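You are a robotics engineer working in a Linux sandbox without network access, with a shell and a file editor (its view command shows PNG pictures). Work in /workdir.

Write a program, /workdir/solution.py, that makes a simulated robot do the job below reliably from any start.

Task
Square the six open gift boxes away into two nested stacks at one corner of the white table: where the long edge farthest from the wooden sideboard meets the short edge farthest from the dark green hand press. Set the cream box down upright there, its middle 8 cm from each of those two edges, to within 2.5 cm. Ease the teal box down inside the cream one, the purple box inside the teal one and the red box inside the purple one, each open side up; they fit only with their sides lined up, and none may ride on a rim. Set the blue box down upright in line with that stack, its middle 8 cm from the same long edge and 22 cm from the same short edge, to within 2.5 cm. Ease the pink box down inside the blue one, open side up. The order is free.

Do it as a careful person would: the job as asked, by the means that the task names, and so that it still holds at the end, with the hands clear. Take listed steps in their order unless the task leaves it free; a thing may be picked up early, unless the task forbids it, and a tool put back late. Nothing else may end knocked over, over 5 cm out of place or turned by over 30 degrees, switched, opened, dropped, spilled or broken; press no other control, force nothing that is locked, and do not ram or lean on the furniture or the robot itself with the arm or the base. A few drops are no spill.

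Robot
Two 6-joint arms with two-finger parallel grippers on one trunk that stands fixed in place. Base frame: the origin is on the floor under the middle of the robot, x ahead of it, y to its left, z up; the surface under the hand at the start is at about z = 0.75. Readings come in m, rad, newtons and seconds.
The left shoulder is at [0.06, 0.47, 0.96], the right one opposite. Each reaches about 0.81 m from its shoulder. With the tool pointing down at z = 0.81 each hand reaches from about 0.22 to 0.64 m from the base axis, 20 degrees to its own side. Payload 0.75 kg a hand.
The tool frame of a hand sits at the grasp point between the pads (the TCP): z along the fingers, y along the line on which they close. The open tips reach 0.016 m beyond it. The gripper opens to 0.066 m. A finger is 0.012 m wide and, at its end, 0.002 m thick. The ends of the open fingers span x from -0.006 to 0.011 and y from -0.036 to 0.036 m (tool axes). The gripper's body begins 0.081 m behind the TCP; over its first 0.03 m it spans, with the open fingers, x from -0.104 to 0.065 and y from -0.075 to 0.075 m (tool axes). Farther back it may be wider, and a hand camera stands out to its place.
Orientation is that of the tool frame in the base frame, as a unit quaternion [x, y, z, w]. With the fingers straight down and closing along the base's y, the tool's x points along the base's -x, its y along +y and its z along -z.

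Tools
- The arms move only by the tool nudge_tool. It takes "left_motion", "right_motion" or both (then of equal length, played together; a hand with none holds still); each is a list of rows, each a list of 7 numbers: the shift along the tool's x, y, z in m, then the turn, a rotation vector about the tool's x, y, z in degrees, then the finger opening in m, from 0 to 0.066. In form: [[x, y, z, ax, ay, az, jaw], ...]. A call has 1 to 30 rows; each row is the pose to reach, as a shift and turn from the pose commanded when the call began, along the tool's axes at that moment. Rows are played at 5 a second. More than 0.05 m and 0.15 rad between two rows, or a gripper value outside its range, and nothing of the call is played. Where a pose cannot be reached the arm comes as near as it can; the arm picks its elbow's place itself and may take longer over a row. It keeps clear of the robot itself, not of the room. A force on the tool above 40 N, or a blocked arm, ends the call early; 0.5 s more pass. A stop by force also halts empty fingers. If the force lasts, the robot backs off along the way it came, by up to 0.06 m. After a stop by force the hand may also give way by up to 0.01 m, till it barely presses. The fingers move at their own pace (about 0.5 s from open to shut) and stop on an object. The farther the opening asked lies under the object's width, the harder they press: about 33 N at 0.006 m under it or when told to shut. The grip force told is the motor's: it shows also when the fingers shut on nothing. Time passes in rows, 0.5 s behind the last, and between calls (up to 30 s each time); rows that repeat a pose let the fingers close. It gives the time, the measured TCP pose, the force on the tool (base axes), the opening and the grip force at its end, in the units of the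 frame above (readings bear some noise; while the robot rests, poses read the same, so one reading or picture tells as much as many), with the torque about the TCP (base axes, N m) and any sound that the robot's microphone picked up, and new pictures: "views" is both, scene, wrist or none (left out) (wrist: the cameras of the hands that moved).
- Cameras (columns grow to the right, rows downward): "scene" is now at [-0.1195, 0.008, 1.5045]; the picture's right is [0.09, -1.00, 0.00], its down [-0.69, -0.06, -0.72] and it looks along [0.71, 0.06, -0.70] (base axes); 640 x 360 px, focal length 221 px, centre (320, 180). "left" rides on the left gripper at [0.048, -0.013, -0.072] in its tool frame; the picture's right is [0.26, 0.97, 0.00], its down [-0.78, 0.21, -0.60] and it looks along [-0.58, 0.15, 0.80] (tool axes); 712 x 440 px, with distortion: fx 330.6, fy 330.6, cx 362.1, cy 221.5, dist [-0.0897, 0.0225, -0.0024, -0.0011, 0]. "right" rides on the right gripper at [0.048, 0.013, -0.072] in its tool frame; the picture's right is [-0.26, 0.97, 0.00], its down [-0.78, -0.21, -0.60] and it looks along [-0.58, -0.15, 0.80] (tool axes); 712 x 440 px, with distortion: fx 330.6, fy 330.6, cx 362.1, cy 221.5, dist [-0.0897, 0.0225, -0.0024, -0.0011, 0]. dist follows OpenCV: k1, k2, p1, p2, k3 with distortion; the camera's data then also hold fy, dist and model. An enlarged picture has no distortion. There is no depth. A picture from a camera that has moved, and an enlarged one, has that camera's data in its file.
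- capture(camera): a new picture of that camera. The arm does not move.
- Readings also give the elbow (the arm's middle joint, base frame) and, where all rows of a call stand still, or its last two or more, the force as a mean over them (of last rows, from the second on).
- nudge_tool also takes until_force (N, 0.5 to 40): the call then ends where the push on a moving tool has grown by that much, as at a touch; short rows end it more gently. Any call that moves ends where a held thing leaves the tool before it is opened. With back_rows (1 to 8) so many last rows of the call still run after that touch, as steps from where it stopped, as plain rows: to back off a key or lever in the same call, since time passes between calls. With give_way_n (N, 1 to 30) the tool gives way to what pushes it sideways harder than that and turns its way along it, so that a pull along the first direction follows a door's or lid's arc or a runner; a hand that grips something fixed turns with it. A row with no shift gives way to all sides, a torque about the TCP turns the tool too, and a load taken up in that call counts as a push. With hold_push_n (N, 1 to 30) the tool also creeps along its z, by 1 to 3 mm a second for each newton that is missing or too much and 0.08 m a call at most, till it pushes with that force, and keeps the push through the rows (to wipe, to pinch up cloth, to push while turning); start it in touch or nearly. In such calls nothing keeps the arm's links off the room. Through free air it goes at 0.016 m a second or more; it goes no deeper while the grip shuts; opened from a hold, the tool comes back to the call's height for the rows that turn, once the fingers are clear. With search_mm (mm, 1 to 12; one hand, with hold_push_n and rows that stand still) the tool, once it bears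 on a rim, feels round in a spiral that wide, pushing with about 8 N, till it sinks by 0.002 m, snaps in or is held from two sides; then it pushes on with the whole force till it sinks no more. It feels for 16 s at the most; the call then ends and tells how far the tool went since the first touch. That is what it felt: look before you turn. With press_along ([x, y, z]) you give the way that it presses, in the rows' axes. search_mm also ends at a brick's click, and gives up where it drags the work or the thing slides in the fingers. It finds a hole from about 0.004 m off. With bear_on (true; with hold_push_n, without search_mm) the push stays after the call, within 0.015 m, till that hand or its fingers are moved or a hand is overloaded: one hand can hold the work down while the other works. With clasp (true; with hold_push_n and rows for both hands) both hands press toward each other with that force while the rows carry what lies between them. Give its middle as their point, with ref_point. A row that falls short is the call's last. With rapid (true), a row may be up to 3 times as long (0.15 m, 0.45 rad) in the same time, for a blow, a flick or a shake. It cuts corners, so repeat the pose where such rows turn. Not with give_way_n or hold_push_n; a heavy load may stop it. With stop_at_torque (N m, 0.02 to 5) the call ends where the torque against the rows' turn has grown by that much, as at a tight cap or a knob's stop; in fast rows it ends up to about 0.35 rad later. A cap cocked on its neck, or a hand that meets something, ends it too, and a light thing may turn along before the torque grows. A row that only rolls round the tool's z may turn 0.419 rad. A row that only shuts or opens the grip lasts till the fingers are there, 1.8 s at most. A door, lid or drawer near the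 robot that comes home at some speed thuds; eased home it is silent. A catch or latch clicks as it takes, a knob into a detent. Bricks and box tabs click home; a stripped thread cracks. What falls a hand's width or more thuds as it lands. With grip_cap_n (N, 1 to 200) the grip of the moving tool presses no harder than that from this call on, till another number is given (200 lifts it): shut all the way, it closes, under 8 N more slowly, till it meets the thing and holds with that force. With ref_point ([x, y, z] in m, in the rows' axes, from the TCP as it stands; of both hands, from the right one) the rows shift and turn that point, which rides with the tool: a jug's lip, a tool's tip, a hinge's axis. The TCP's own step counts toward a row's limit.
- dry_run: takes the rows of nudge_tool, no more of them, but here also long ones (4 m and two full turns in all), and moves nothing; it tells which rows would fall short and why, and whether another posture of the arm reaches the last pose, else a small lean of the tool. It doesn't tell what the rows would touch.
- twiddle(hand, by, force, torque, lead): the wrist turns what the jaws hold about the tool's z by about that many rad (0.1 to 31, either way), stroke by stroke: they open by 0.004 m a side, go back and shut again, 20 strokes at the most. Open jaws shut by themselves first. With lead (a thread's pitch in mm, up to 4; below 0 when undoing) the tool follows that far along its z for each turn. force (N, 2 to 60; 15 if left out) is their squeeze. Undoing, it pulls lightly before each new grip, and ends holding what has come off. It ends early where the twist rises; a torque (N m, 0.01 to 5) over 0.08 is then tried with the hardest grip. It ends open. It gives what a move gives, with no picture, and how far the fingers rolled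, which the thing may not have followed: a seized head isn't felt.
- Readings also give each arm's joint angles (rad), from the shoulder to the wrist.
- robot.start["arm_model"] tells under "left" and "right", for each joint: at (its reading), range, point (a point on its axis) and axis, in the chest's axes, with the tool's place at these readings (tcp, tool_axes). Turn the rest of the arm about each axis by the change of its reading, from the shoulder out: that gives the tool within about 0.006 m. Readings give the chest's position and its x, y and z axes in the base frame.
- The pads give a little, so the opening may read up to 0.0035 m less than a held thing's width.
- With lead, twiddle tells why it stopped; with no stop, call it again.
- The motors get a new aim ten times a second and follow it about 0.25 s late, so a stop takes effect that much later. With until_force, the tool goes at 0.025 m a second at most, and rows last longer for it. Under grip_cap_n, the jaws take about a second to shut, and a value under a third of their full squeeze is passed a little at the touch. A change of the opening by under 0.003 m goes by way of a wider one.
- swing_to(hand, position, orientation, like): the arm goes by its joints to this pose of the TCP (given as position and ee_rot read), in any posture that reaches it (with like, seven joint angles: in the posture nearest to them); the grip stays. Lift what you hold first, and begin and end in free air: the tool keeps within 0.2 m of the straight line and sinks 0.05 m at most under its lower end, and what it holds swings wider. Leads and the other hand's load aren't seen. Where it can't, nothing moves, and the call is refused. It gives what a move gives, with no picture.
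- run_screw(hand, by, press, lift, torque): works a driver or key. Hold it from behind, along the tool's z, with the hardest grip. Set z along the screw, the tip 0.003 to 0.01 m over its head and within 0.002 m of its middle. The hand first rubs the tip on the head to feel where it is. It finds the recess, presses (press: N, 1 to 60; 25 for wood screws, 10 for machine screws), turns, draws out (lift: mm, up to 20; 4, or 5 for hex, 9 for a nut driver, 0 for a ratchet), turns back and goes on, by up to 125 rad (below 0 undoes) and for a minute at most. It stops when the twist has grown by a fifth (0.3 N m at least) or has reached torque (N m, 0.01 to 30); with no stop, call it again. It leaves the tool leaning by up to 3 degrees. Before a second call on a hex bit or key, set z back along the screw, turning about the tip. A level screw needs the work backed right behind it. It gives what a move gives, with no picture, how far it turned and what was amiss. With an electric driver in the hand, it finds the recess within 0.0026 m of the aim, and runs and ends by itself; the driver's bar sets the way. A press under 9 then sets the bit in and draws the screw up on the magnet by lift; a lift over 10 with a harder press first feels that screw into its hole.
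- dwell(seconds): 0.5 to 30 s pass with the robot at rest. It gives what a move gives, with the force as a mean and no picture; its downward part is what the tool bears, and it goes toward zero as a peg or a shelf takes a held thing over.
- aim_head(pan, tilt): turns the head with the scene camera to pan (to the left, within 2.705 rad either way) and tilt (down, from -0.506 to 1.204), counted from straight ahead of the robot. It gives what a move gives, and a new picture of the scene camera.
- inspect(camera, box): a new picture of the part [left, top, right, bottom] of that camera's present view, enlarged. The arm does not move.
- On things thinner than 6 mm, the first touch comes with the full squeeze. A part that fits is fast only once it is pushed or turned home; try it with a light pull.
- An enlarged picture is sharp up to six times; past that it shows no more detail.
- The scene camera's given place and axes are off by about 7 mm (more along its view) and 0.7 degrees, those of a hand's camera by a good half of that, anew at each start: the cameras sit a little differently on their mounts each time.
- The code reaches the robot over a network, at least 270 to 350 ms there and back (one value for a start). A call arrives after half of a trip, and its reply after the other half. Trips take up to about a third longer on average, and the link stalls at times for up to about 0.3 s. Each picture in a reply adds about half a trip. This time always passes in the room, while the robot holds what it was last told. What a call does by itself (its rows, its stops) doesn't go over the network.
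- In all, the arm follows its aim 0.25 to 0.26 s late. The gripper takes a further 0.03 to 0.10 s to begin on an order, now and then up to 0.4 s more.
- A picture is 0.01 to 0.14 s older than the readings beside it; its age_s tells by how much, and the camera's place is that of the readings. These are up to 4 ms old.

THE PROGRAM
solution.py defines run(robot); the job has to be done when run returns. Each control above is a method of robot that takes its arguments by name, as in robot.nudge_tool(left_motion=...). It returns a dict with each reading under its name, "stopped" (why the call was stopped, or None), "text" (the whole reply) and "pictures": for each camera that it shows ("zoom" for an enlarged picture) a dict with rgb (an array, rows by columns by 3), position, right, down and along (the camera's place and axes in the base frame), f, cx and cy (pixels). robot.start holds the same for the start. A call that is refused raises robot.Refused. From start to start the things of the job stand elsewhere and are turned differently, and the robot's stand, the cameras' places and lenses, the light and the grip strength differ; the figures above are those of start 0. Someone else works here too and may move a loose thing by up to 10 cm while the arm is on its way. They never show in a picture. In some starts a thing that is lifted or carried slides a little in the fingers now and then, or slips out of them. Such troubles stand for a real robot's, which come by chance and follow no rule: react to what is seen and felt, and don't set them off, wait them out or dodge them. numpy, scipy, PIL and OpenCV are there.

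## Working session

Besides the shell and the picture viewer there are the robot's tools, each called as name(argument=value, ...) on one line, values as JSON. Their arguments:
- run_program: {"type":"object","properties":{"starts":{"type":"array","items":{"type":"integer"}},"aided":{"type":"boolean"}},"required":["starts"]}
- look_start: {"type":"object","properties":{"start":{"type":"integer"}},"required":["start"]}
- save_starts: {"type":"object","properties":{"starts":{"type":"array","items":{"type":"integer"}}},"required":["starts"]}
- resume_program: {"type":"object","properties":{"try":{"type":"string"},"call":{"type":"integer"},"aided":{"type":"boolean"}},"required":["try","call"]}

Start 0 reads:
time: 0.0
left_position: [0.3089, 0.1746, 1.0653]
left_ee_rot: [0.001, 1.0, 0.004, -0.003]
left_force: [0.1, 0.1, -0.1]
left_moment: [0.0, 0.03, 0.03]
left_width: 0.0659
left_grasp_force: 0.1
left_joint angles: [0.871, 0.099, 0.0, 1.431, 0.0, 1.625, 0.869]
left_elbow: [0.1169, 0.4022, 1.253]
right_position: [0.3302, -0.1278, 1.0255]
right_ee_rot: [-0.001, 1.0, -0.005, -0.004]
right_force: [0.1, -0.3, -0.1]
right_moment: [0.01, -0.01, 0.02]
right_width: 0.0659
right_grasp_force: 0.0
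right_joint angles: [0.902, 0.276, 0.0, 1.321, 0.0, 1.56, 0.901]
right_elbow: [0.1461, -0.3609, 1.233]
chest position: [-0.0001, -0.0, 0.96]
chest axes: [[1.0, -0.0002, 0.0], [0.0002, 1.0, 0.0], [0.0, 0.0, 1.0]]
head pan, tilt: [0.091, 0.771]
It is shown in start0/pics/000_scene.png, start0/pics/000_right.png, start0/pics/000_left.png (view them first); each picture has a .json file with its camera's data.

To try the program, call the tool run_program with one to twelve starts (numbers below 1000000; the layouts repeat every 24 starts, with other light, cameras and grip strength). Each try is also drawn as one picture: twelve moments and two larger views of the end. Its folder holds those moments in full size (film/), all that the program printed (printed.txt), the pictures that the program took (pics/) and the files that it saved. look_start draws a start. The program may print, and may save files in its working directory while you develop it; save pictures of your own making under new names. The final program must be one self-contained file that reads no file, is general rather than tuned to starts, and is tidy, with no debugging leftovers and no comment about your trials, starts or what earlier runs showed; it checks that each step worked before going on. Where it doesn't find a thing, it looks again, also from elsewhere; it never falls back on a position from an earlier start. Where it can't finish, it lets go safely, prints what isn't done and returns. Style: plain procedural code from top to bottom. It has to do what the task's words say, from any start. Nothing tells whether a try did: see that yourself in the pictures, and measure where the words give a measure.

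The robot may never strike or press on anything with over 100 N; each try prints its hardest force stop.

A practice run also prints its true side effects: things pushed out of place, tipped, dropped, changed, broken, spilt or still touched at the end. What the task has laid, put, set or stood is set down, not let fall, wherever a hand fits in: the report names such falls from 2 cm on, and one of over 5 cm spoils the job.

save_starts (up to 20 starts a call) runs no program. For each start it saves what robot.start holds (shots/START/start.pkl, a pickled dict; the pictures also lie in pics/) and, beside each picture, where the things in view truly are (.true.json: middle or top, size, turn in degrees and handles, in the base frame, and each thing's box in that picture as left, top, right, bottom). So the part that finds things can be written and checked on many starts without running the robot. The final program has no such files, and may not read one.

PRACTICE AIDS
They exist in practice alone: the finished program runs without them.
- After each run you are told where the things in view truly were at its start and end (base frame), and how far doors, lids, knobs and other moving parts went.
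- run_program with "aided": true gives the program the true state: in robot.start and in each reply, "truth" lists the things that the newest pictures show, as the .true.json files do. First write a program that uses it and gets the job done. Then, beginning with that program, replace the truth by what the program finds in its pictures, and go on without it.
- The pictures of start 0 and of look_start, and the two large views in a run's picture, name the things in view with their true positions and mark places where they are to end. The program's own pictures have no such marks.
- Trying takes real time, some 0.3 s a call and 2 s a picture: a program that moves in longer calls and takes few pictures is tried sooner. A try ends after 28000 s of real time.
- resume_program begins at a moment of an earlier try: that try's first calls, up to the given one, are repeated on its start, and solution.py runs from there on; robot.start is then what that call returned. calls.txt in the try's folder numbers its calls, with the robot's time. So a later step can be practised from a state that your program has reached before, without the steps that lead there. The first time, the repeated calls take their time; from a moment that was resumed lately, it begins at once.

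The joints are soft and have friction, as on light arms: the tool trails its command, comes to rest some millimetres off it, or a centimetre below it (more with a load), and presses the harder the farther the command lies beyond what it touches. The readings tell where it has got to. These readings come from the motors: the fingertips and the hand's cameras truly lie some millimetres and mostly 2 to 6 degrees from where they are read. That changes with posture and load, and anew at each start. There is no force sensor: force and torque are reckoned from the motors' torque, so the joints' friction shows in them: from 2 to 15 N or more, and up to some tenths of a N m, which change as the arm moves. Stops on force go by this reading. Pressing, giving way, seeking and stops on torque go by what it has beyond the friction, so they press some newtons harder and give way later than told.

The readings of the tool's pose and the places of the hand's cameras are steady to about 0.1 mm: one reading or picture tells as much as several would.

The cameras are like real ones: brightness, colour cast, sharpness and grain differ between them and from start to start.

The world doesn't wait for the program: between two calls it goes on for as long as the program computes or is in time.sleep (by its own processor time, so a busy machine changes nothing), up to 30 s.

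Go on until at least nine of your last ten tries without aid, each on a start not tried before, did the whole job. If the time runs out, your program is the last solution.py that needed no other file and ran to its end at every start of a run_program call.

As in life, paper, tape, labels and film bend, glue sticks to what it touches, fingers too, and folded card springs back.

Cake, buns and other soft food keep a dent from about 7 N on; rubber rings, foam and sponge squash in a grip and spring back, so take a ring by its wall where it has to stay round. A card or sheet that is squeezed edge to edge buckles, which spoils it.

```bash
cd /workdir; ls -laR . | head -50; cat start0/pics/*.json; nproc; free -g; python3 -c "import numpy, scipy, cv2, PIL; print(numpy.__version__, scipy.__version__, cv2.__version__, PIL.__version__)"; python3 --version
```

```text
.:
total 16
drwxr-xr-x  4 agent agent 4096 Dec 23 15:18 .
drwxr-xr-x 22 root  root  4096 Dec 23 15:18 ..
drwxr-xr-x  2 agent agent 4096 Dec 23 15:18 pics
drwxr-xr-x  3 agent agent 4096 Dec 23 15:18 start0

./pics:
total 8
drwxr-xr-x 2 agent agent 4096 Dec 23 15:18 .
drwxr-xr-x 4 agent agent 4096 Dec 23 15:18 ..

./start0:
total 12
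drwxr-xr-x 3 agent agent 4096 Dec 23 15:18 .
drwxr-xr-x 4 agent agent 4096 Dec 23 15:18 ..
drwxr-xr-x 2 agent agent 4096 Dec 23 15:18 pics

./start0/pics:
total 1260
drwxr-xr-x 2 agent agent   4096 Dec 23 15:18 .
drwxr-xr-x 3 agent agent   4096 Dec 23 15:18 ..
-rw-r--r-- 1 agent agent    277 Jan  1  1970 000_left.json
-rw-r--r-- 1 agent agent 413900 Jan  1  1970 000_left.png
-rw-r--r-- 1 agent agent    279 Jan  1  1970 000_right.json
-rw-r--r-- 1 agent agent 509472 Jan  1  1970 000_right.png
-rw-r--r-- 1 agent agent    198 Jan  1  1970 000_scene.json
-rw-r--r-- 1 agent agent 337210 Jan  1  1970 000_scene.png
{"position": [0.2608, 0.161, 1.1383], "right": [-0.2557, 0.9667, 0.0101], "down": [0.7802, 0.2001, 0.5926], "along": [0.5709, 0.1594, -0.8054], "f": 330.6, "cx": 362.1, "cy": 221.5, "fy": 330.6, "dist": [-0.0897, 0.0225, -0.0024, -0.0011, 0], "model": "radial", "age_s": 0.045}{"position": [0.2822, -0.1153, 1.0986], "right": [0.254, 0.9671, -0.0132], "down": [0.7809, -0.197, 0.5929], "along": [0.5708, -0.1609, -0.8051], "f": 330.6, "cx": 362.1, "cy": 221.5, "fy": 330.6, "dist": [-0.0897, 0.0225, -0.0024, -0.0011, 0], "model": "radial", "age_s": 0.018}{"position": [-0.1195, 0.008, 1.5045], "right": [0.0905, -0.9959, 0.0], "down": [-0.6945, -0.0631, -0.7167], "along": [0.7138, 0.0648, -0.6974], "f": 220.9, "cx": 320.0, "cy": 180.0, "age_s": 0.038}2
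               total        used        free      shared  buff/cache   available
Mem:               3           0           3           0           0           3
Swap:              0           0           0
2.3.5 1.16.1 4.12.0 12.3.0
Python 3.13.15
```

View /workdir/start0/pics/000_scene.png

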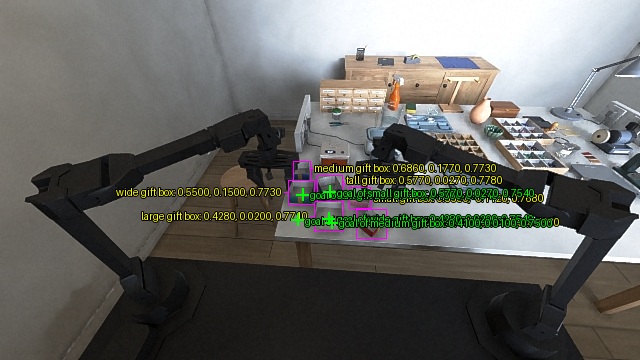

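View /workdir/start0/pics/000_right.png

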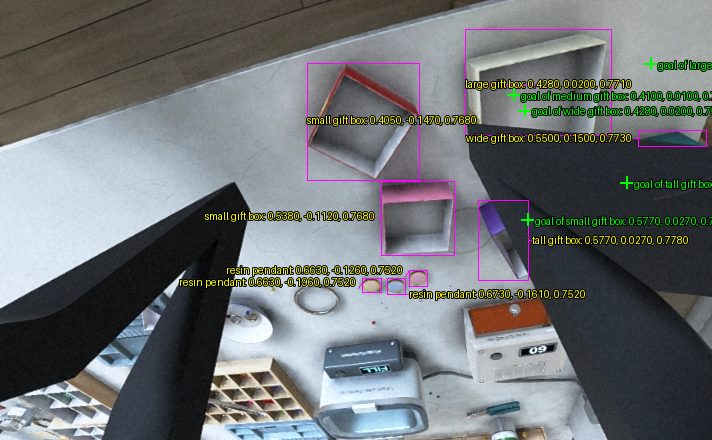

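View /workdir/start0/pics/000_left.png

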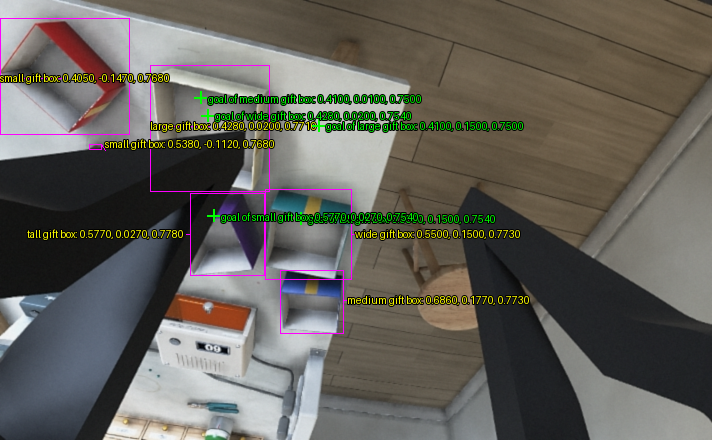

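save_starts(starts=[0,1,2,3,4,5,6,7,8,9,10,11,12,13,14,15,16,17,18,19])

```text
shots/0: start.pkl, pics/000_scene.true.json, pics/000_right.true.json, pics/000_left.true.json
shots/1: start.pkl, pics/000_scene.true.json, pics/000_right.true.json, pics/000_left.true.json
shots/2: start.pkl, pics/000_scene.true.json, pics/000_right.true.json, pics/000_left.true.json
shots/3: start.pkl, pics/000_scene.true.json, pics/000_right.true.json, pics/000_left.true.json
shots/4: start.pkl, pics/000_scene.true.json, pics/000_right.true.json, pics/000_left.true.json
shots/5: start.pkl, pics/000_scene.true.json, pics/000_right.true.json, pics/000_left.true.json
shots/6: start.pkl, pics/000_scene.true.json, pics/000_right.true.json, pics/000_left.true.json
shots/7: start.pkl, pics/000_scene.true.json, pics/000_right.true.json, pics/000_left.true.json
shots/8: start.pkl, pics/000_scene.true.json, pics/000_right.true.json, pics/000_left.true.json
shots/9: start.pkl, pics/000_scene.true.json, pics/000_right.true.json, pics/000_left.true.json
shots/10: start.pkl, pics/000_scene.true.json, pics/000_right.true.json, pics/000_left.true.json
shots/11: start.pkl, pics/000_scene.true.json, pics/000_right.true.json, pics/000_left.true.json
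shots/12: start.pkl, pics/000_scene.true.json, pics/000_right.true.json, pics/000_left.true.json
shots/13: start.pkl, pics/000_scene.true.json, pics/000_right.true.json, pics/000_left.true.json
shots/14: start.pkl, pics/000_scene.true.json, pics/000_right.true.json, pics/000_left.true.json
shots/15: start.pkl, pics/000_scene.true.json, pics/000_right.true.json, pics/000_left.true.json
shots/16: start.pkl, pics/000_scene.true.json, pics/000_right.true.json, pics/000_left.true.json
shots/17: start.pkl, pics/000_scene.true.json, pics/000_right.true.json, pics/000_left.true.json
shots/18: start.pkl, pics/000_scene.true.json, pics/000_right.true.json, pics/000_left.true.json
shots/19: start.pkl, pics/000_scene.true.json, pics/000_right.true.json, pics/000_left.true.json
```

look_start(start=1)

```text
time: 0.0
left_position: [0.3221, 0.1475, 1.0558]
left_ee_rot: [0.002, 1.0, 0.003, -0.003]
left_force: [0.2, -0.3, -1.1]
left_moment: [0.03, 0.01, 0.0]
left_width: 0.0659
left_grasp_force: 0.1
left_joint angles: [0.887, 0.199, 0.0, 1.326, 0.002, 1.627, 0.883]
left_elbow: [0.134, 0.379, 1.2419]
right_position: [0.3157, -0.1602, 1.0347]
right_ee_rot: [-0.001, 1.0, -0.004, -0.003]
right_force: [-0.3, 1.9, 1.3]
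right_moment: [-0.07, 0.05, 0.0]
right_width: 0.0659
right_grasp_force: 0.1
right_joint angles: [0.881, 0.152, 0.0, 1.463, 0.0, 1.539, 0.88]
right_elbow: [0.1262, -0.39, 1.2478]
chest position: [-0.0, 0.0001, 0.9602]
chest axes: [[1.0, -0.0002, 0.0], [0.0002, 1.0, 0.0], [0.0, 0.0, 1.0]]
head pan, tilt: [-0.396, 1.058]
pictures: runs/002_start1/pics/000_scene.png, runs/002_start1/pics/000_right.png, runs/002_start1/pics/000_left.png
```

save_starts(starts=[20,21,22,23,24,25,26,27,28,29,30,31,32,33,34,35,36,37,38,39])

```text
shots/20: start.pkl, pics/000_scene.true.json, pics/000_right.true.json, pics/000_left.true.json
shots/21: start.pkl, pics/000_scene.true.json, pics/000_right.true.json, pics/000_left.true.json
shots/22: start.pkl, pics/000_scene.true.json, pics/000_right.true.json, pics/000_left.true.json
shots/23: start.pkl, pics/000_scene.true.json, pics/000_right.true.json, pics/000_left.true.json
shots/24: start.pkl, pics/000_scene.true.json, pics/000_right.true.json, pics/000_left.true.json
shots/25: start.pkl, pics/000_scene.true.json, pics/000_right.true.json, pics/000_left.true.json
shots/26: start.pkl, pics/000_scene.true.json, pics/000_right.true.json, pics/000_left.true.json
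shots/27: start.pkl, pics/000_scene.true.json, pics/000_right.true.json, pics/000_left.true.json
shots/28: start.pkl, pics/000_scene.true.json, pics/000_right.true.json, pics/000_left.true.json
shots/29: start.pkl, pics/000_scene.true.json, pics/000_right.true.json, pics/000_left.true.json
shots/30: start.pkl, pics/000_scene.true.json, pics/000_right.true.json, pics/000_left.true.json
shots/31: start.pkl, pics/000_scene.true.json, pics/000_right.true.json, pics/000_left.true.json
shots/32: start.pkl, pics/000_scene.true.json, pics/000_right.true.json, pics/000_left.true.json
shots/33: start.pkl, pics/000_scene.true.json, pics/000_right.true.json, pics/000_left.true.json
shots/34: start.pkl, pics/000_scene.true.json, pics/000_right.true.json, pics/000_left.true.json
shots/35: start.pkl, pics/000_scene.true.json, pics/000_right.true.json, pics/000_left.true.json
shots/36: start.pkl, pics/000_scene.true.json, pics/000_right.true.json, pics/000_left.true.json
shots/37: start.pkl, pics/000_scene.true.json, pics/000_right.true.json, pics/000_left.true.json
shots/38: start.pkl, pics/000_scene.true.json, pics/000_right.true.json, pics/000_left.true.json
shots/39: start.pkl, pics/000_scene.true.json, pics/000_right.true.json, pics/000_left.true.json
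```

```bash
cd /workdir; ls -R shots/0; cat shots/0/pics/000_scene.true.json; echo; cat shots/0/pics/000_left.true.json; python3 -c "
import pickle
d=pickle.load(open('shots/0/start.pkl','rb'))
for k,v in d.items():
    if k=='pictures':
        for c,p in v.items(): print(c,{a:(b.shape if hasattr(b,'shape') and b.ndim==3 else b) for a,b in p.items()})
    else: print(k,':',v)
"
```

```text
shots/0:
pics
start.pkl

shots/0/pics:
000_left.json
000_left.png
000_left.true.json
000_right.json
000_right.png
000_right.true.json
000_scene.json
000_scene.png
000_scene.true.json
{"time_s": 0.0, "things": [{"name": "large gift box", "centre": [0.428, 0.02, 0.771], "size": [0.111, 0.111, 0.042], "yaw": 0.0, "tilt": 0, "foot_top_z": [0.75, 0.792], "box": [314, 201, 343, 231]}, {"name": "table front strip", "top": [0.46, -0.75, 0.75], "size": [1.9, 0.23], "yaw": -90.0}, {"name": "wide gift box", "centre": [0.55, 0.15, 0.773], "size": [0.101, 0.101, 0.047], "yaw": -90.0, "tilt": 0, "foot_top_z": [0.75, 0.797], "box": [288, 180, 314, 204]}, {"name": "spare box", "top": [0.428, 0.02, 0.754], "size": [0.104, 0.104], "yaw": 0.0}, {"name": "tall gift box", "centre": [0.577, 0.027, 0.778], "size": [0.091, 0.091, 0.057], "yaw": -68.0, "tilt": 0, "foot_top_z": [0.75, 0.807], "box": [317, 175, 342, 201]}, {"name": "stock box", "top": [0.55, 0.15, 0.754], "size": [0.094, 0.094], "yaw": -90.0}, {"name": "small gift box", "centre": [0.405, -0.147, 0.768], "size": [0.081, 0.081, 0.037], "yaw": 137.0, "tilt": 0, "foot_top_z": [0.75, 0.787], "box": [356, 209, 386, 238]}, {"name": "stock box", "top": [0.577, 0.027, 0.754], "size": [0.084, 0.084], "yaw": -68.0}, {"name": "medium gift box", "centre": [0.686, 0.177, 0.773], "size": [0.091, 0.091, 0.047], "yaw": 98.0, "tilt": 0, "foot_top_z": [0.75, 0.797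], "box": [293, 161, 310, 180]}, {"name": "small gift box", "centre": [0.538, -0.112, 0.768], "size": [0.081, 0.081, 0.037], "yaw": -9.0, "tilt": 0, "foot_top_z": [0.75, 0.787], "box": [349, 187, 370, 208]}, {"name": "resin pendant", "centre": [0.663, -0.126, 0.752], "size": [0.027, 0.033, 0.004], "yaw": -110.0, "tilt": 0, "foot_top_z": [0.75, 0.754]}, {"name": "resin pendant", "centre": [0.663, -0.196, 0.752], "size": [0.027, 0.033, 0.004], "yaw": -60.0, "tilt": 0, "foot_top_z": [0.75, 0.754]}, {"name": "resin pendant", "centre": [0.673, -0.161, 0.752], "size": [0.027, 0.033, 0.004], "yaw": -85.0, "tilt": 0, "foot_top_z": [0.75, 0.754]}]}
{"time_s": 0.0, "things": [{"name": "large gift box", "centre": [0.428, 0.02, 0.771], "size": [0.111, 0.111, 0.042], "yaw": 0.0, "tilt": 0, "foot_top_z": [0.75, 0.792], "box": [150, 65, 269, 191]}, {"name": "table front strip", "top": [0.46, -0.75, 0.75], "size": [1.9, 0.23], "yaw": -90.0}, {"name": "wide gift box", "centre": [0.55, 0.15, 0.773], "size": [0.101, 0.101, 0.047], "yaw": -90.0, "tilt": 0, "foot_top_z": [0.75, 0.797], "box": [265, 189, 351, 279]}, {"name": "spare box", "top": [0.428, 0.02, 0.754], "size": [0.104, 0.104], "yaw": 0.0}, {"name": "tall gift box", "centre": [0.577, 0.027, 0.778], "size": [0.091, 0.091, 0.057], "yaw": -68.0, "tilt": 0, "foot_top_z": [0.75, 0.807], "box": [190, 193, 264, 275]}, {"name": "stock box", "top": [0.55, 0.15, 0.754], "size": [0.094, 0.094], "yaw": -90.0}, {"name": "small gift box", "centre": [0.405, -0.147, 0.768], "size": [0.081, 0.081, 0.037], "yaw": 137.0, "tilt": 0, "foot_top_z": [0.75, 0.787], "box": [0, 18, 129, 134]}, {"name": "stock box", "top": [0.577, 0.027, 0.754], "size": [0.084, 0.084], "yaw": -68.0}, {"name": "medium gift box", "centre": [0.686, 0.177, 0.773], "size": [0.091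, 0.091, 0.047], "yaw": 98.0, "tilt": 0, "foot_top_z": [0.75, 0.797], "box": [280, 270, 343, 333]}, {"name": "small gift box", "centre": [0.538, -0.112, 0.768], "size": [0.081, 0.081, 0.037], "yaw": -9.0, "tilt": 0, "foot_top_z": [0.75, 0.787], "box": [89, 144, 101, 149]}, {"name": "resin pendant", "centre": [0.663, -0.126, 0.752], "size": [0.027, 0.033, 0.004], "yaw": -110.0, "tilt": 0, "foot_top_z": [0.75, 0.754]}, {"name": "resin pendant", "centre": [0.663, -0.196, 0.752], "size": [0.027, 0.033, 0.004], "yaw": -60.0, "tilt": 0, "foot_top_z": [0.75, 0.754]}, {"name": "resin pendant", "centre": [0.673, -0.161, 0.752], "size": [0.027, 0.033, 0.004], "yaw": -85.0, "tilt": 0, "foot_top_z": [0.75, 0.754]}]}stopped : None
text : time: 0.0
left_position: [0.3089, 0.1746, 1.0653]
left_ee_rot: [0.001, 1.0, 0.004, -0.003]
left_force: [0.1, 0.1, -0.1]
left_moment: [0.0, 0.03, 0.03]
left_width: 0.0659
left_grasp_force: 0.1
left_joint angles: [0.871, 0.099, 0.0, 1.431, 0.0, 1.625, 0.869]
left_elbow: [0.1169, 0.4022, 1.253]
right_position: [0.3302, -0.1278, 1.0255]
right_ee_rot: [-0.001, 1.0, -0.005, -0.004]
right_force: [0.1, -0.3, -0.1]
right_moment: [0.01, -0.01, 0.02]
right_width: 0.0659
right_grasp_force: 0.0
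right_joint angles: [0.902, 0.276, 0.0, 1.321, 0.0, 1.56, 0.901]
right_elbow: [0.1461, -0.3609, 1.233]
chest position: [-0.0001, -0.0, 0.96]
chest axes: [[1.0, -0.0002, 0.0], [0.0002, 1.0, 0.0], [0.0, 0.0, 1.0]]
head pan, tilt: [0.091, 0.771]
time : 0.0
left_position : [0.3089, 0.1746, 1.0653]
left_ee_rot : [0.001, 1.0, 0.004, -0.003]
left_force : [0.1, 0.1, -0.1]
left_moment : [0.0, 0.03, 0.03]
left_width : 0.0659
left_grasp_force : 0.1
left_joint angles : [0.871, 0.099, 0.0, 1.431, 0.0, 1.625, 0.869]
left_elbow : [0.1169, 0.4022, 1.253]
right_position : [0.3302, -0.1278, 1.0255]
right_ee_rot : [-0.001, 1.0, -0.005, -0.004]
right_force : [0.1, -0.3, -0.1]
right_moment : [0.01, -0.01, 0.02]
right_width : 0.0659
right_grasp_force : 0.0
right_joint angles : [0.902, 0.276, 0.0, 1.321, 0.0, 1.56, 0.901]
right_elbow : [0.1461, -0.3609, 1.233]
chest position : [-0.0001, -0.0, 0.96]
chest axes : [[1.0, -0.0002, 0.0], [0.0002, 1.0, 0.0], [0.0, 0.0, 1.0]]
head pan, tilt : [0.091, 0.771]
scene {'position': array([-0.1195,  0.008 ,  1.5045]), 'right': array([ 0.0905, -0.9959,  0.    ]), 'down': array([-0.6945, -0.0631, -0.7167]), 'along': array([ 0.7138,  0.0648, -0.6974]), 'f': 220.9, 'cx': 320.0, 'cy': 180.0, 'age_s': 0.038, 'rgb': (360, 640, 3)}
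right {'position': array([ 0.2822, -0.1153,  1.0986]), 'right': array([ 0.254 ,  0.9671, -0.0132]), 'down': array([ 0.7809, -0.197 ,  0.5929]), 'along': array([ 0.5708, -0.1609, -0.8051]), 'f': 330.6, 'cx': 362.1, 'cy': 221.5, 'fy': 330.6, 'dist': array([-0.0897,  0.0225, -0.0024, -0.0011,  0.    ]), 'model': 'radial', 'age_s': 0.018, 'rgb': (440, 712, 3)}
left {'position': array([0.2608, 0.161 , 1.1383]), 'right': array([-0.2557,  0.9667,  0.0101]), 'down': array([0.7802, 0.2001, 0.5926]), 'along': array([ 0.5709,  0.1594, -0.8054]), 'f': 330.6, 'cx': 362.1, 'cy': 221.5, 'fy': 330.6, 'dist': array([-0.0897,  0.0225, -0.0024, -0.0011,  0.    ]), 'model': 'radial', 'age_s': 0.045, 'rgb': (440, 712, 3)}
arm_model : {'left': {'at': [0.87092, 0.09879, 0.0, 1.43117, 0.00017, 1.6242, 0.86935], 'range': [[-3.05433, 3.05433], [-1.81514, 1.22173], [0.0, 0.0], [0.03491, 3.10669], [-3.05433, 3.05433], [-1.8326, 2.19911], [-3.05433, 3.05433]], 'point': [[0.06, 0.47, -0.048], [0.06, 0.47, 0.0], [0.06, 0.47, 0.0], [0.1172, 0.402, 0.2927], [0.2459, 0.2492, 0.3008], [0.3103, 0.1727, 0.3049], [0.3094, 0.1737, 0.2002]], 'axis': [[0.0, 0.0, -1.0], [0.765, 0.6441, 0.0], [0.0, 0.0, 0.0], [0.765, 0.6441, 0.0], [-0.6435, 0.7643, -0.0409], [0.765, 0.6441, -0.0001], [0.0081, -0.0095, 0.9999]], 'slides': [False, False, False, False, False, False, False], 'tcp': [0.3087, 0.1746, 0.1052], 'tool_axes': [[-1.0, 0.0009, 0.0073], [0.0009, 1.0, 0.0095], [-0.0073, 0.0095, -0.9999]]}, 'right': {'at': [0.90234, 0.27489, 0.0, 1.32034, 0.00017, 1.56015, 0.90024], 'range': [[-3.05433, 3.05433], [-1.81514, 1.22173], [0.0, 0.0], [0.03491, 3.10669], [-3.05433, 3.05433], [-1.8326, 2.19911], [-3.05433, 3.05433]], 'point': [[0.06, -0.47, -0.0481], [0.06, -0.47, 0.0], [0.06, -0.47, 0.0], [0.146, -0.3611, 0.2726], [0.2699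, -0.2042, 0.2677], [0.3318, -0.1257, 0.2652], [0.3309, -0.1268, 0.1605]], 'axis': [[0.0, 0.0, 1.0], [-0.7848, 0.6197, 0.0], [0.0, 0.0, 0.0], [-0.7848, 0.6197, 0.0], [0.6195, 0.7846, -0.0245], [-0.7848, 0.6197, 0.0002], [-0.0087, -0.0107, -0.9999]], 'slides': [False, False, False, False, False, False, False], 'tcp': [0.3302, -0.1279, 0.0655], 'tool_axes': [[-1.0, -0.0013, 0.0079], [-0.0014, 0.9999, -0.0107], [-0.0079, -0.0107, -0.9999]]}}
```

View /workdir/runs/002_start1/pics/000_scene.png

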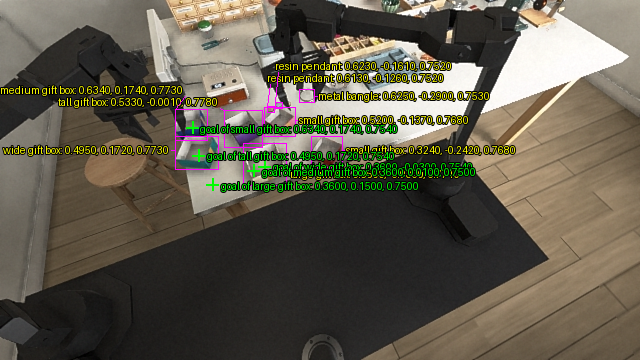

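```bash
cd /workdir; cat > tab.py <<'E'
import json,glob,pickle
for s in range(40):
    T={}
    for c in ('scene','left','right'):
        for t in json.load(open(f'shots/{s}/pics/000_{c}.true.json'))['things']:
            T[(t['name'],tuple(t.get('centre',t.get('top'))))]=t
    d=pickle.load(open(f'shots/{s}/start.pkl','rb'))
    print('==',s,d['head pan, tilt'],d['chest position'],d['pictures']['scene']['position'],d['pictures']['scene']['f'],d['pictures']['left']['f'])
    if s<26:
      for k,t in sorted(T.items()):
        if 'gift' in k[0] or 'table' in k[0]:
            print('   ',k[0][:6],k[1],t['size'],t['yaw'],t.get('tilt'))
      print('    other:',sorted(set(k[0] for k in T if 'gift' not in k[0])))
E
python3 tab.py
```

```text
== 0 [0.091, 0.771] [-0.0001, -0.0, 0.96] [-0.1195  0.008   1.5045] 220.9 330.6
    large  (0.428, 0.02, 0.771) [0.111, 0.111, 0.042] 0.0 0
    medium (0.686, 0.177, 0.773) [0.091, 0.091, 0.047] 98.0 0
    small  (0.405, -0.147, 0.768) [0.081, 0.081, 0.037] 137.0 0
    small  (0.538, -0.112, 0.768) [0.081, 0.081, 0.037] -9.0 0
    table  (0.46, -0.75, 0.75) [1.9, 0.23] -90.0 None
    tall g (0.577, 0.027, 0.778) [0.091, 0.091, 0.057] -68.0 0
    wide g (0.55, 0.15, 0.773) [0.101, 0.101, 0.047] -90.0 0
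    other: ['resin pendant', 'spare box', 'stock box', 'table front strip']
== 1 [-0.396, 1.058] [-0.0, 0.0001, 0.9602] [-0.1425 -0.0269  1.4818] 249.9 330.6
    large  (0.36, -0.03, 0.771) [0.111, 0.111, 0.042] -90.0 0
    medium (0.634, 0.174, 0.773) [0.091, 0.091, 0.047] 174.0 0
    small  (0.324, -0.242, 0.768) [0.081, 0.081, 0.037] 39.0 0
    small  (0.52, -0.137, 0.768) [0.081, 0.081, 0.037] 120.0 0
    table  (0.41, -0.75, 0.75) [1.9, 0.23] -90.0 None
    tall g (0.533, -0.001, 0.778) [0.091, 0.091, 0.057] -167.0 0
    wide g (0.495, 0.172, 0.773) [0.101, 0.101, 0.047] 152.0 0
    other: ['metal bangle', 'resin pendant', 'spare box', 'stock box', 'table front strip']
== 2 [0.133, 0.857] [-0.0, -0.0, 0.9601] [-0.1246  0.011   1.4972] 229.6 330.6
    large  (0.381, 0.084, 0.771) [0.111, 0.111, 0.042] 99.0 0
    medium (0.663, 0.261, 0.773) [0.091, 0.091, 0.047] 80.0 0
    small  (0.382, -0.131, 0.768) [0.081, 0.081, 0.037] 124.0 0
    small  (0.568, -0.113, 0.768) [0.081, 0.081, 0.037] -66.0 0
    table  (0.46, -0.65, 0.75) [1.9, 0.23] -90.0 None
    tall g (0.555, 0.09, 0.778) [0.091, 0.091, 0.057] -102.0 0
    wide g (0.54, 0.254, 0.773) [0.101, 0.101, 0.047] 0.0 0
    other: ['spare box', 'stock box', 'table front strip']
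== 3 [0.049, 0.817] [-0.0, -0.0, 0.9601] [-0.1217  0.0042  1.5005] 219.2 330.6
    large  (0.371, -0.006, 0.771) [0.111, 0.111, 0.042] -120.0 0
    medium (0.627, 0.072, 0.773) [0.091, 0.091, 0.047] -159.0 0
    small  (0.388, -0.17, 0.768) [0.081, 0.081, 0.037] 76.0 0
    small  (0.511, -0.128, 0.768) [0.081, 0.081, 0.037] -161.0 0
    table  (0.41, -0.75, 0.75) [1.9, 0.23] -90.0 None
    tall g (0.51, 0.01, 0.778) [0.091, 0.091, 0.057] -90.0 0
    wide g (0.5, 0.15, 0.773) [0.101, 0.101, 0.047] -90.0 0
    other: ['metal bangle', 'resin pendant', 'spare box', 'stock box', 'table front strip']
== 4 [0.161, 0.764] [-0.0, 0.0002, 0.9599] [-0.12    0.0142  1.505 ] 292.3 330.6
    large  (0.341, 0.043, 0.771) [0.111, 0.111, 0.042] 86.0 0
    medium (0.695, 0.215, 0.773) [0.091, 0.091, 0.047] 98.0 0
    small  (0.382, -0.187, 0.768) [0.081, 0.081, 0.037] -177.0 0
    small  (0.513, -0.109, 0.768) [0.081, 0.081, 0.037] -83.0 0
    table  (0.41, -0.7, 0.75) [1.9, 0.23] -90.0 None
    tall g (0.494, 0.093, 0.778) [0.091, 0.091, 0.057] 142.0 0
    wide g (0.491, 0.237, 0.773) [0.101, 0.101, 0.047] 167.0 0
    other: ['metal bangle', 'resin pendant', 'spare box', 'stock box', 'table front strip', 'uv lamp start key']
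== 5 [-0.091, 0.836] [0.0001, -0.0, 0.9601] [-0.123  -0.0075  1.4989] 236.2 330.6
    large  (0.325, 0.012, 0.771) [0.111, 0.111, 0.042] -90.0 0
    medium (0.71, 0.222, 0.773) [0.091, 0.091, 0.047] 158.0 0
    small  (0.338, -0.141, 0.768) [0.081, 0.081, 0.037] -91.0 0
    small  (0.466, -0.104, 0.768) [0.081, 0.081, 0.037] 115.0 0
    table  (0.41, -0.7, 0.75) [1.9, 0.23] -90.0 None
    tall g (0.516, 0.055, 0.778) [0.091, 0.091, 0.057] 173.0 0
    wide g (0.521, 0.197, 0.773) [0.101, 0.101, 0.047] -143.0 0
    other: ['metal bangle', 'resin pendant', 'spare box', 'stock box', 'table front strip', 'uv lamp start key']
== 6 [-0.164, 0.873] [-0.0, -0.0002, 0.9598] [-0.1259 -0.0135  1.4958] 248.0 330.6
    large  (0.341, 0.11, 0.771) [0.111, 0.111, 0.042] -90.0 0
    medium (0.629, 0.143, 0.773) [0.091, 0.091, 0.047] -102.0 0
    small  (0.402, -0.112, 0.768) [0.081, 0.081, 0.037] -173.0 0
    small  (0.523, -0.06, 0.768) [0.081, 0.081, 0.037] -40.0 0
    table  (0.41, -0.7, 0.75) [1.9, 0.23] -90.0 None
    tall g (0.502, 0.088, 0.778) [0.091, 0.091, 0.057] 88.0 0
    wide g (0.498, 0.238, 0.773) [0.101, 0.101, 0.047] -179.0 0
    other: ['spare box', 'stock box', 'table front strip']
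== 7 [-0.026, 0.826] [-0.0001, -0.0, 0.9601] [-0.122  -0.0022  1.4999] 267.7 330.6
    large  (0.42, 0.155, 0.771) [0.111, 0.111, 0.042] 103.0 0
    medium (0.68, 0.283, 0.773) [0.091, 0.091, 0.047] 70.0 0
    small  (0.413, -0.097, 0.768) [0.081, 0.081, 0.037] 64.0 0
    small  (0.562, -0.027, 0.768) [0.081, 0.081, 0.037] 101.0 0
    tall g (0.579, 0.124, 0.778) [0.091, 0.091, 0.057] 10.0 0
    wide g (0.542, 0.289, 0.773) [0.101, 0.101, 0.047] 0.0 0
    other: ['metal bangle', 'resin pendant', 'spare box', 'stock box']
== 8 [0.108, 1.028] [-0.0, 0.0001, 0.96] [-0.1353  0.0078  1.4839] 248.4 330.6
    large  (0.295, 0.019, 0.771) [0.111, 0.111, 0.042] 55.0 0
    medium (0.684, 0.158, 0.773) [0.091, 0.091, 0.047] -157.0 0
    small  (0.274, -0.164, 0.768) [0.081, 0.081, 0.037] -50.0 0
    small  (0.461, -0.111, 0.768) [0.081, 0.081, 0.037] 173.0 0
    table  (0.36, -0.75, 0.75) [1.9, 0.23] -90.0 None
    tall g (0.471, 0.013, 0.778) [0.091, 0.091, 0.057] 8.0 0
    wide g (0.484, 0.166, 0.773) [0.101, 0.101, 0.047] -138.0 0
    other: ['resin pendant', 'spare box', 'stock box', 'table front strip', 'uv lamp start key']
== 9 [-0.012, 0.796] [0.0002, 0.0, 0.9601] [-1.2050e-01 -1.1000e-03  1.5024e+00] 265.1 330.6
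    large  (0.347, 0.127, 0.771) [0.111, 0.111, 0.042] -9.0 0
    medium (0.656, 0.272, 0.773) [0.091, 0.091, 0.047] 48.0 0
    small  (0.331, -0.083, 0.768) [0.081, 0.081, 0.037] -155.0 0
    small  (0.469, -0.059, 0.768) [0.081, 0.081, 0.037] -109.0 0
    table  (0.41, -0.65, 0.75) [1.9, 0.23] -90.0 None
    tall g (0.531, 0.087, 0.778) [0.091, 0.091, 0.057] 168.0 0
    wide g (0.498, 0.255, 0.773) [0.101, 0.101, 0.047] -180.0 0
    other: ['metal bangle', 'resin pendant', 'spare box', 'stock box', 'table front strip', 'uv lamp start key']
== 10 [0.283, 0.86] [-0.0, -0.0001, 0.96] [-0.1273  0.0232  1.4969] 230.5 330.6
    large  (0.362, 0.004, 0.771) [0.111, 0.111, 0.042] -3.0 0
    medium (0.612, 0.27, 0.773) [0.091, 0.091, 0.047] 175.0 0
    small  (0.362, -0.163, 0.768) [0.081, 0.081, 0.037] 152.0 0
    small  (0.478, -0.105, 0.768) [0.081, 0.081, 0.037] 98.0 0
    table  (0.41, -0.65, 0.75) [1.9, 0.23] -90.0 None
    tall g (0.5, 0.096, 0.778) [0.091, 0.091, 0.057] 142.0 0
    wide g (0.5, 0.25, 0.773) [0.101, 0.101, 0.047] -90.0 0
    other: ['metal bangle', 'resin pendant', 'spare box', 'stock box', 'table front strip', 'uv lamp tray']
== 11 [-0.101, 0.929] [0.0, 0.0001, 0.9599] [-0.1286 -0.0081  1.4914] 266.3 330.6
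    large  (0.336, 0.176, 0.771) [0.111, 0.111, 0.042] -74.0 0
    medium (0.699, 0.282, 0.773) [0.091, 0.091, 0.047] 37.0 0
    small  (0.35, -0.046, 0.768) [0.081, 0.081, 0.037] -123.0 0
    small  (0.487, -0.025, 0.768) [0.081, 0.081, 0.037] -105.0 0
    table  (0.41, -0.65, 0.75) [1.9, 0.23] -90.0 None
    tall g (0.498, 0.131, 0.778) [0.091, 0.091, 0.057] 5.0 0
    wide g (0.526, 0.26, 0.773) [0.101, 0.101, 0.047] 106.0 0
    other: ['resin pendant', 'spare box', 'stock box', 'table front strip', 'uv lamp start key', 'uv lamp tray', 'uv resin lamp']
== 12 [-0.293, 1.117] [-0.0001, 0.0001, 0.9599] [-0.1444 -0.019   1.4777] 281.7 330.6
    large  (0.272, 0.035, 0.771) [0.111, 0.111, 0.042] 93.0 0
    medium (0.605, 0.221, 0.773) [0.091, 0.091, 0.047] -16.0 0
    small  (0.285, -0.195, 0.768) [0.081, 0.081, 0.037] -143.0 0
    small  (0.46, -0.102, 0.768) [0.081, 0.081, 0.037] 137.0 0
    table  (0.36, -0.7, 0.75) [1.9, 0.23] -90.0 None
    tall g (0.482, 0.077, 0.778) [0.091, 0.091, 0.057] -132.0 0
    wide g (0.453, 0.232, 0.773) [0.101, 0.101, 0.047] -95.0 0
    other: ['metal bangle', 'resin pendant', 'spare box', 'stock box', 'table front strip', 'uv lamp start key']
== 13 [0.108, 0.728] [0.0001, 0.0002, 0.96] [-0.1176  0.0098  1.5084] 229.9 330.6
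    large  (0.354, -0.093, 0.771) [0.111, 0.111, 0.042] -8.0 0
    medium (0.616, 0.12, 0.773) [0.091, 0.091, 0.047] -163.0 0
    small  (0.374, -0.233, 0.768) [0.081, 0.081, 0.037] 63.0 0
    small  (0.509, -0.165, 0.768) [0.081, 0.081, 0.037] 47.0 0
    table  (0.41, -0.75, 0.75) [1.9, 0.23] -90.0 None
    tall g (0.525, -0.007, 0.778) [0.091, 0.091, 0.057] 1.0 0
    wide g (0.492, 0.126, 0.773) [0.101, 0.101, 0.047] -91.0 0
    other: ['metal bangle', 'resin pendant', 'spare box', 'stock box', 'table front strip', 'uv lamp start key']
== 14 [0.101, 0.93] [-0.0001, -0.0001, 0.9599] [-0.1286  0.008   1.4913] 271.2 330.6
    large  (0.318, -0.017, 0.771) [0.111, 0.111, 0.042] -154.0 0
    medium (0.601, 0.233, 0.773) [0.091, 0.091, 0.047] -108.0 0
    small  (0.374, -0.195, 0.768) [0.081, 0.081, 0.037] -33.0 0
    small  (0.461, -0.065, 0.768) [0.081, 0.081, 0.037] 45.0 0
    table  (0.36, -0.7, 0.75) [1.9, 0.23] -90.0 None
    tall g (0.46, 0.06, 0.778) [0.091, 0.091, 0.057] -90.0 0
    wide g (0.461, 0.182, 0.773) [0.101, 0.101, 0.047] -92.0 0
    other: ['metal bangle', 'resin pendant', 'spare box', 'stock box', 'table front strip', 'uv lamp start key']
== 15 [-0.017, 0.915] [-0.0001, -0.0, 0.9601] [-1.2740e-01 -1.4000e-03  1.4924e+00] 246.2 330.6
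    large  (0.334, 0.087, 0.771) [0.111, 0.111, 0.042] -180.0 0
    medium (0.628, 0.14, 0.773) [0.091, 0.091, 0.047] 91.0 0
    small  (0.32, -0.091, 0.768) [0.081, 0.081, 0.037] 126.0 0
    small  (0.475, -0.052, 0.768) [0.081, 0.081, 0.037] -111.0 0
    table  (0.41, -0.7, 0.75) [1.9, 0.23] -90.0 None
    tall g (0.497, 0.064, 0.778) [0.091, 0.091, 0.057] -86.0 0
    wide g (0.488, 0.226, 0.773) [0.101, 0.101, 0.047] 81.0 0
    other: ['spare box', 'stock box', 'table front strip']
== 16 [0.18, 1.04] [-0.0002, 0.0, 0.96] [-0.1369  0.0127  1.483 ] 264.9 330.6
    large  (0.31, 0.02, 0.771) [0.111, 0.111, 0.042] -90.0 0
    medium (0.568, 0.13, 0.773) [0.091, 0.091, 0.047] -156.0 0
    small  (0.275, -0.173, 0.768) [0.081, 0.081, 0.037] -77.0 0
    small  (0.44, -0.105, 0.768) [0.081, 0.081, 0.037] -143.0 0
    table  (0.36, -0.7, 0.75) [1.9, 0.23] -90.0 None
    tall g (0.425, 0.086, 0.778) [0.091, 0.091, 0.057] -90.0 0
    wide g (0.441, 0.23, 0.773) [0.101, 0.101, 0.047] 178.0 0
    other: ['metal bangle', 'resin pendant', 'spare box', 'stock box', 'table front strip']
== 17 [0.394, 0.88] [-0.0001, -0.0001, 0.96] [-0.1315  0.0314  1.4952] 280.7 330.6
    large  (0.276, 0.186, 0.771) [0.111, 0.111, 0.042] 97.0 0
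    medium (0.56, 0.269, 0.773) [0.091, 0.091, 0.047] -89.0 0
    small  (0.309, -0.037, 0.768) [0.081, 0.081, 0.037] -140.0 0
    small  (0.45, -0.02, 0.768) [0.081, 0.081, 0.037] -90.0 0
    tall g (0.469, 0.108, 0.778) [0.091, 0.091, 0.057] 52.0 0
    wide g (0.45, 0.25, 0.773) [0.101, 0.101, 0.047] -90.0 0
    other: ['metal bangle', 'resin pendant', 'ring dish', 'spare box', 'stock box', 'uv lamp start key']
== 18 [0.176, 1.019] [0.0001, 0.0001, 0.96] [-0.1354  0.0127  1.4845] 280.4 330.6
    large  (0.304, -0.038, 0.771) [0.111, 0.111, 0.042] -101.0 0
    medium (0.601, 0.191, 0.773) [0.091, 0.091, 0.047] -84.0 0
    small  (0.378, -0.276, 0.768) [0.081, 0.081, 0.037] 149.0 0
    small  (0.47, -0.125, 0.768) [0.081, 0.081, 0.037] 85.0 0
    table  (0.36, -0.75, 0.75) [1.9, 0.23] -90.0 None
    tall g (0.441, 0.012, 0.778) [0.091, 0.091, 0.057] -163.0 0
    wide g (0.453, 0.172, 0.773) [0.101, 0.101, 0.047] 174.0 0
    other: ['metal bangle', 'resin pendant', 'ring dish', 'spare box', 'stock box', 'table front strip']
== 19 [0.016, 0.929] [0.0, -0.0001, 0.96] [-1.2820e-01  1.3000e-03  1.4915e+00] 219.1 330.6
    large  (0.288, -0.025, 0.771) [0.111, 0.111, 0.042] 56.0 0
    medium (0.579, 0.098, 0.773) [0.091, 0.091, 0.047] 84.0 0
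    small  (0.377, -0.166, 0.768) [0.081, 0.081, 0.037] 93.0 0
    small  (0.481, -0.073, 0.768) [0.081, 0.081, 0.037] 14.0 0
    table  (0.36, -0.7, 0.75) [1.9, 0.23] -90.0 None
    tall g (0.434, 0.047, 0.778) [0.091, 0.091, 0.057] 17.0 0
    wide g (0.467, 0.229, 0.773) [0.101, 0.101, 0.047] 104.0 0
    other: ['resin pendant', 'spare box', 'stock box', 'table front strip']
== 20 [-0.119, 1.016] [0.0001, -0.0001, 0.9601] [-0.1345 -0.0086  1.4847] 232.3 330.6
    large  (0.317, -0.004, 0.771) [0.111, 0.111, 0.042] -24.0 0
    medium (0.642, 0.163, 0.773) [0.091, 0.091, 0.047] -31.0 0
    small  (0.307, -0.155, 0.768) [0.081, 0.081, 0.037] -178.0 0
    small  (0.461, -0.107, 0.768) [0.081, 0.081, 0.037] -105.0 0
    table  (0.36, -0.75, 0.75) [1.9, 0.23] -90.0 None
    tall g (0.484, 0.035, 0.778) [0.091, 0.091, 0.057] -81.0 0
    wide g (0.468, 0.157, 0.773) [0.101, 0.101, 0.047] -94.0 0
    other: ['resin pendant', 'spare box', 'stock box', 'table front strip']
== 21 [0.068, 0.864] [-0.0, -0.0001, 0.96] [-0.1245  0.0056  1.4965] 240.6 330.6
    large  (0.302, 0.099, 0.771) [0.111, 0.111, 0.042] 149.0 0
    medium (0.671, 0.247, 0.773) [0.091, 0.091, 0.047] 179.0 0
    small  (0.328, -0.139, 0.768) [0.081, 0.081, 0.037] 94.0 0
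    small  (0.435, -0.067, 0.768) [0.081, 0.081, 0.037] -20.0 0
    table  (0.36, -0.7, 0.75) [1.9, 0.23] -90.0 None
    tall g (0.456, 0.071, 0.778) [0.091, 0.091, 0.057] -161.0 0
    wide g (0.458, 0.214, 0.773) [0.101, 0.101, 0.047] -93.0 0
    other: ['resin pendant', 'spare box', 'stock box', 'table front strip', 'uv lamp start key', 'uv lamp tray', 'uv resin lamp']
== 22 [0.075, 0.86] [-0.0002, 0.0, 0.96] [-0.1242  0.0063  1.4968] 298.0 330.6
    large  (0.364, 0.1, 0.771) [0.111, 0.111, 0.042] 82.0 0
    medium (0.742, 0.249, 0.773) [0.091, 0.091, 0.047] -95.0 0
    small  (0.342, -0.051, 0.768) [0.081, 0.081, 0.037] 155.0 0
    small  (0.523, -0.011, 0.768) [0.081, 0.081, 0.037] -167.0 0
    table  (0.41, -0.65, 0.75) [1.9, 0.23] -90.0 None
    tall g (0.525, 0.106, 0.778) [0.091, 0.091, 0.057] -83.0 0
    wide g (0.505, 0.237, 0.773) [0.101, 0.101, 0.047] -1.0 0
    other: ['metal bangle', 'resin pendant', 'spare box', 'stock box', 'table front strip', 'uv lamp start key']
== 23 [0.066, 0.815] [0.0001, 0.0001, 0.96] [-0.1216  0.0056  1.5007] 236.2 330.6
    large  (0.297, 0.076, 0.771) [0.111, 0.111, 0.042] 133.0 0
    medium (0.643, 0.257, 0.773) [0.091, 0.091, 0.047] -84.0 0
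    small  (0.415, -0.124, 0.768) [0.081, 0.081, 0.037] 70.0 0
    small  (0.45, -0.02, 0.768) [0.081, 0.081, 0.037] -90.0 0
    table  (0.36, -0.65, 0.75) [1.9, 0.23] -90.0 None
    tall g (0.449, 0.092, 0.778) [0.091, 0.091, 0.057] -84.0 0
    wide g (0.463, 0.237, 0.773) [0.101, 0.101, 0.047] 161.0 0
    other: ['metal bangle', 'resin pendant', 'spare box', 'stock box', 'table front strip', 'uv lamp start key']
== 24 [0.271, 1.033] [-0.0001, -0.0, 0.9599] [-0.1379  0.0193  1.4835] 222.9 330.6
    large  (0.428, 0.02, 0.771) [0.111, 0.111, 0.042] 0.0 0
    medium (0.686, 0.177, 0.773) [0.091, 0.091, 0.047] 98.0 0
    small  (0.405, -0.147, 0.768) [0.081, 0.081, 0.037] 137.0 0
    small  (0.538, -0.112, 0.768) [0.081, 0.081, 0.037] -9.0 0
    table  (0.46, -0.75, 0.75) [1.9, 0.23] -90.0 None
    tall g (0.577, 0.027, 0.778) [0.091, 0.091, 0.057] -68.0 0
    wide g (0.55, 0.15, 0.773) [0.101, 0.101, 0.047] -90.0 0
    other: ['resin pendant', 'spare box', 'stock box', 'table front strip']
== 25 [-0.291, 1.033] [0.0002, 0.0001, 0.9598] [-0.1383 -0.0206  1.4834] 232.4 330.6
    large  (0.36, -0.03, 0.771) [0.111, 0.111, 0.042] -90.0 0
    medium (0.634, 0.174, 0.773) [0.091, 0.091, 0.047] 174.0 0
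    small  (0.324, -0.242, 0.768) [0.081, 0.081, 0.037] 39.0 0
    small  (0.52, -0.137, 0.768) [0.081, 0.081, 0.037] 120.0 0
    table  (0.41, -0.75, 0.75) [1.9, 0.23] -90.0 None
    tall g (0.533, -0.001, 0.778) [0.091, 0.091, 0.057] -167.0 0
    wide g (0.495, 0.172, 0.773) [0.101, 0.101, 0.047] 152.0 0
    other: ['spare box', 'stock box', 'table front strip']
== 26 [0.414, 0.998] [0.0, -0.0, 0.9599] [-0.1391  0.0299  1.486 ] 243.2 330.6
== 27 [-0.113, 0.75] [-0.0, 0.0002, 0.96] [-0.1187 -0.01    1.5063] 241.9 330.6
== 28 [0.407, 0.995] [0.0001, -0.0002, 0.96] [-0.1386  0.0294  1.4863] 221.7 330.6
== 29 [0.051, 0.78] [-0.0001, 0.0001, 0.9601] [-0.1197  0.0043  1.5037] 279.8 330.6
== 30 [0.38, 0.806] [-0.0002, -0.0001, 0.9601] [-0.1272  0.0319  1.5014] 280.1 330.6
== 31 [-0.22, 0.723] [-0.0002, 0.0001, 0.96] [-0.1189 -0.0196  1.5089] 261.2 330.6
== 32 [-0.182, 0.977] [-0.0001, 0.0, 0.96] [-0.1326 -0.0136  1.4877] 244.0 330.6
== 33 [0.353, 0.813] [-0.0, -0.0001, 0.9601] [-0.1265  0.0295  1.5009] 267.7 330.6
== 34 [-0.044, 0.846] [0.0, -0.0001, 0.9599] [-0.1234 -0.0036  1.498 ] 284.5 330.6
== 35 [0.552, 0.941] [0.0001, 0.0, 0.96] [-0.1405  0.0409  1.4905] 261.8 330.6
== 36 [-0.101, 0.833] [0.0001, 0.0001, 0.9599] [-0.1229 -0.0086  1.4992] 247.5 330.6
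== 37 [0.188, 1.047] [-0.0001, -0.0, 0.96] [-0.1375  0.0132  1.4825] 272.5 330.6
== 38 [-0.269, 0.993] [-0.0, 0.0002, 0.9601] [-0.1351 -0.0198  1.4864] 291.7 330.6
== 39 [0.058, 0.836] [-0.0, -0.0, 0.9601] [-0.1227  0.0048  1.4989] 218.6 330.6
```

```bash
cd /workdir; cat > mont.py <<'E'
import sys
from PIL import Image
def mont(files,out,cols,scale=1.0):
    ims=[Image.open(f).convert('RGB') for f in files]
    w=max(i.width for i in ims);h=max(i.height for i in ims)
    w=int(w*scale);h=int(h*scale)
    rows=(len(ims)+cols-1)//cols
    M=Image.new('RGB',(w*cols,h*rows))
    for k,i in enumerate(ims):
        M.paste(i.resize((int(i.width*scale),int(i.height*scale)),Image.LANCZOS),((k%cols)*w,(k//cols)*h))
    M.save(out)
if __name__=='__main__':
    mont(sys.argv[4:],sys.argv[1],int(sys.argv[2]),float(sys.argv[3]))
E
mkdir -p v; python3 mont.py v/a.png 3 1 shots/{0,1,2,3,4,5,6,7,8}/pics/000_scene.png;  python3 mont.py v/b.png 2 1 shots/{0,2,8}/pics/000_{left,right}.png
```

```text
(no output)
```

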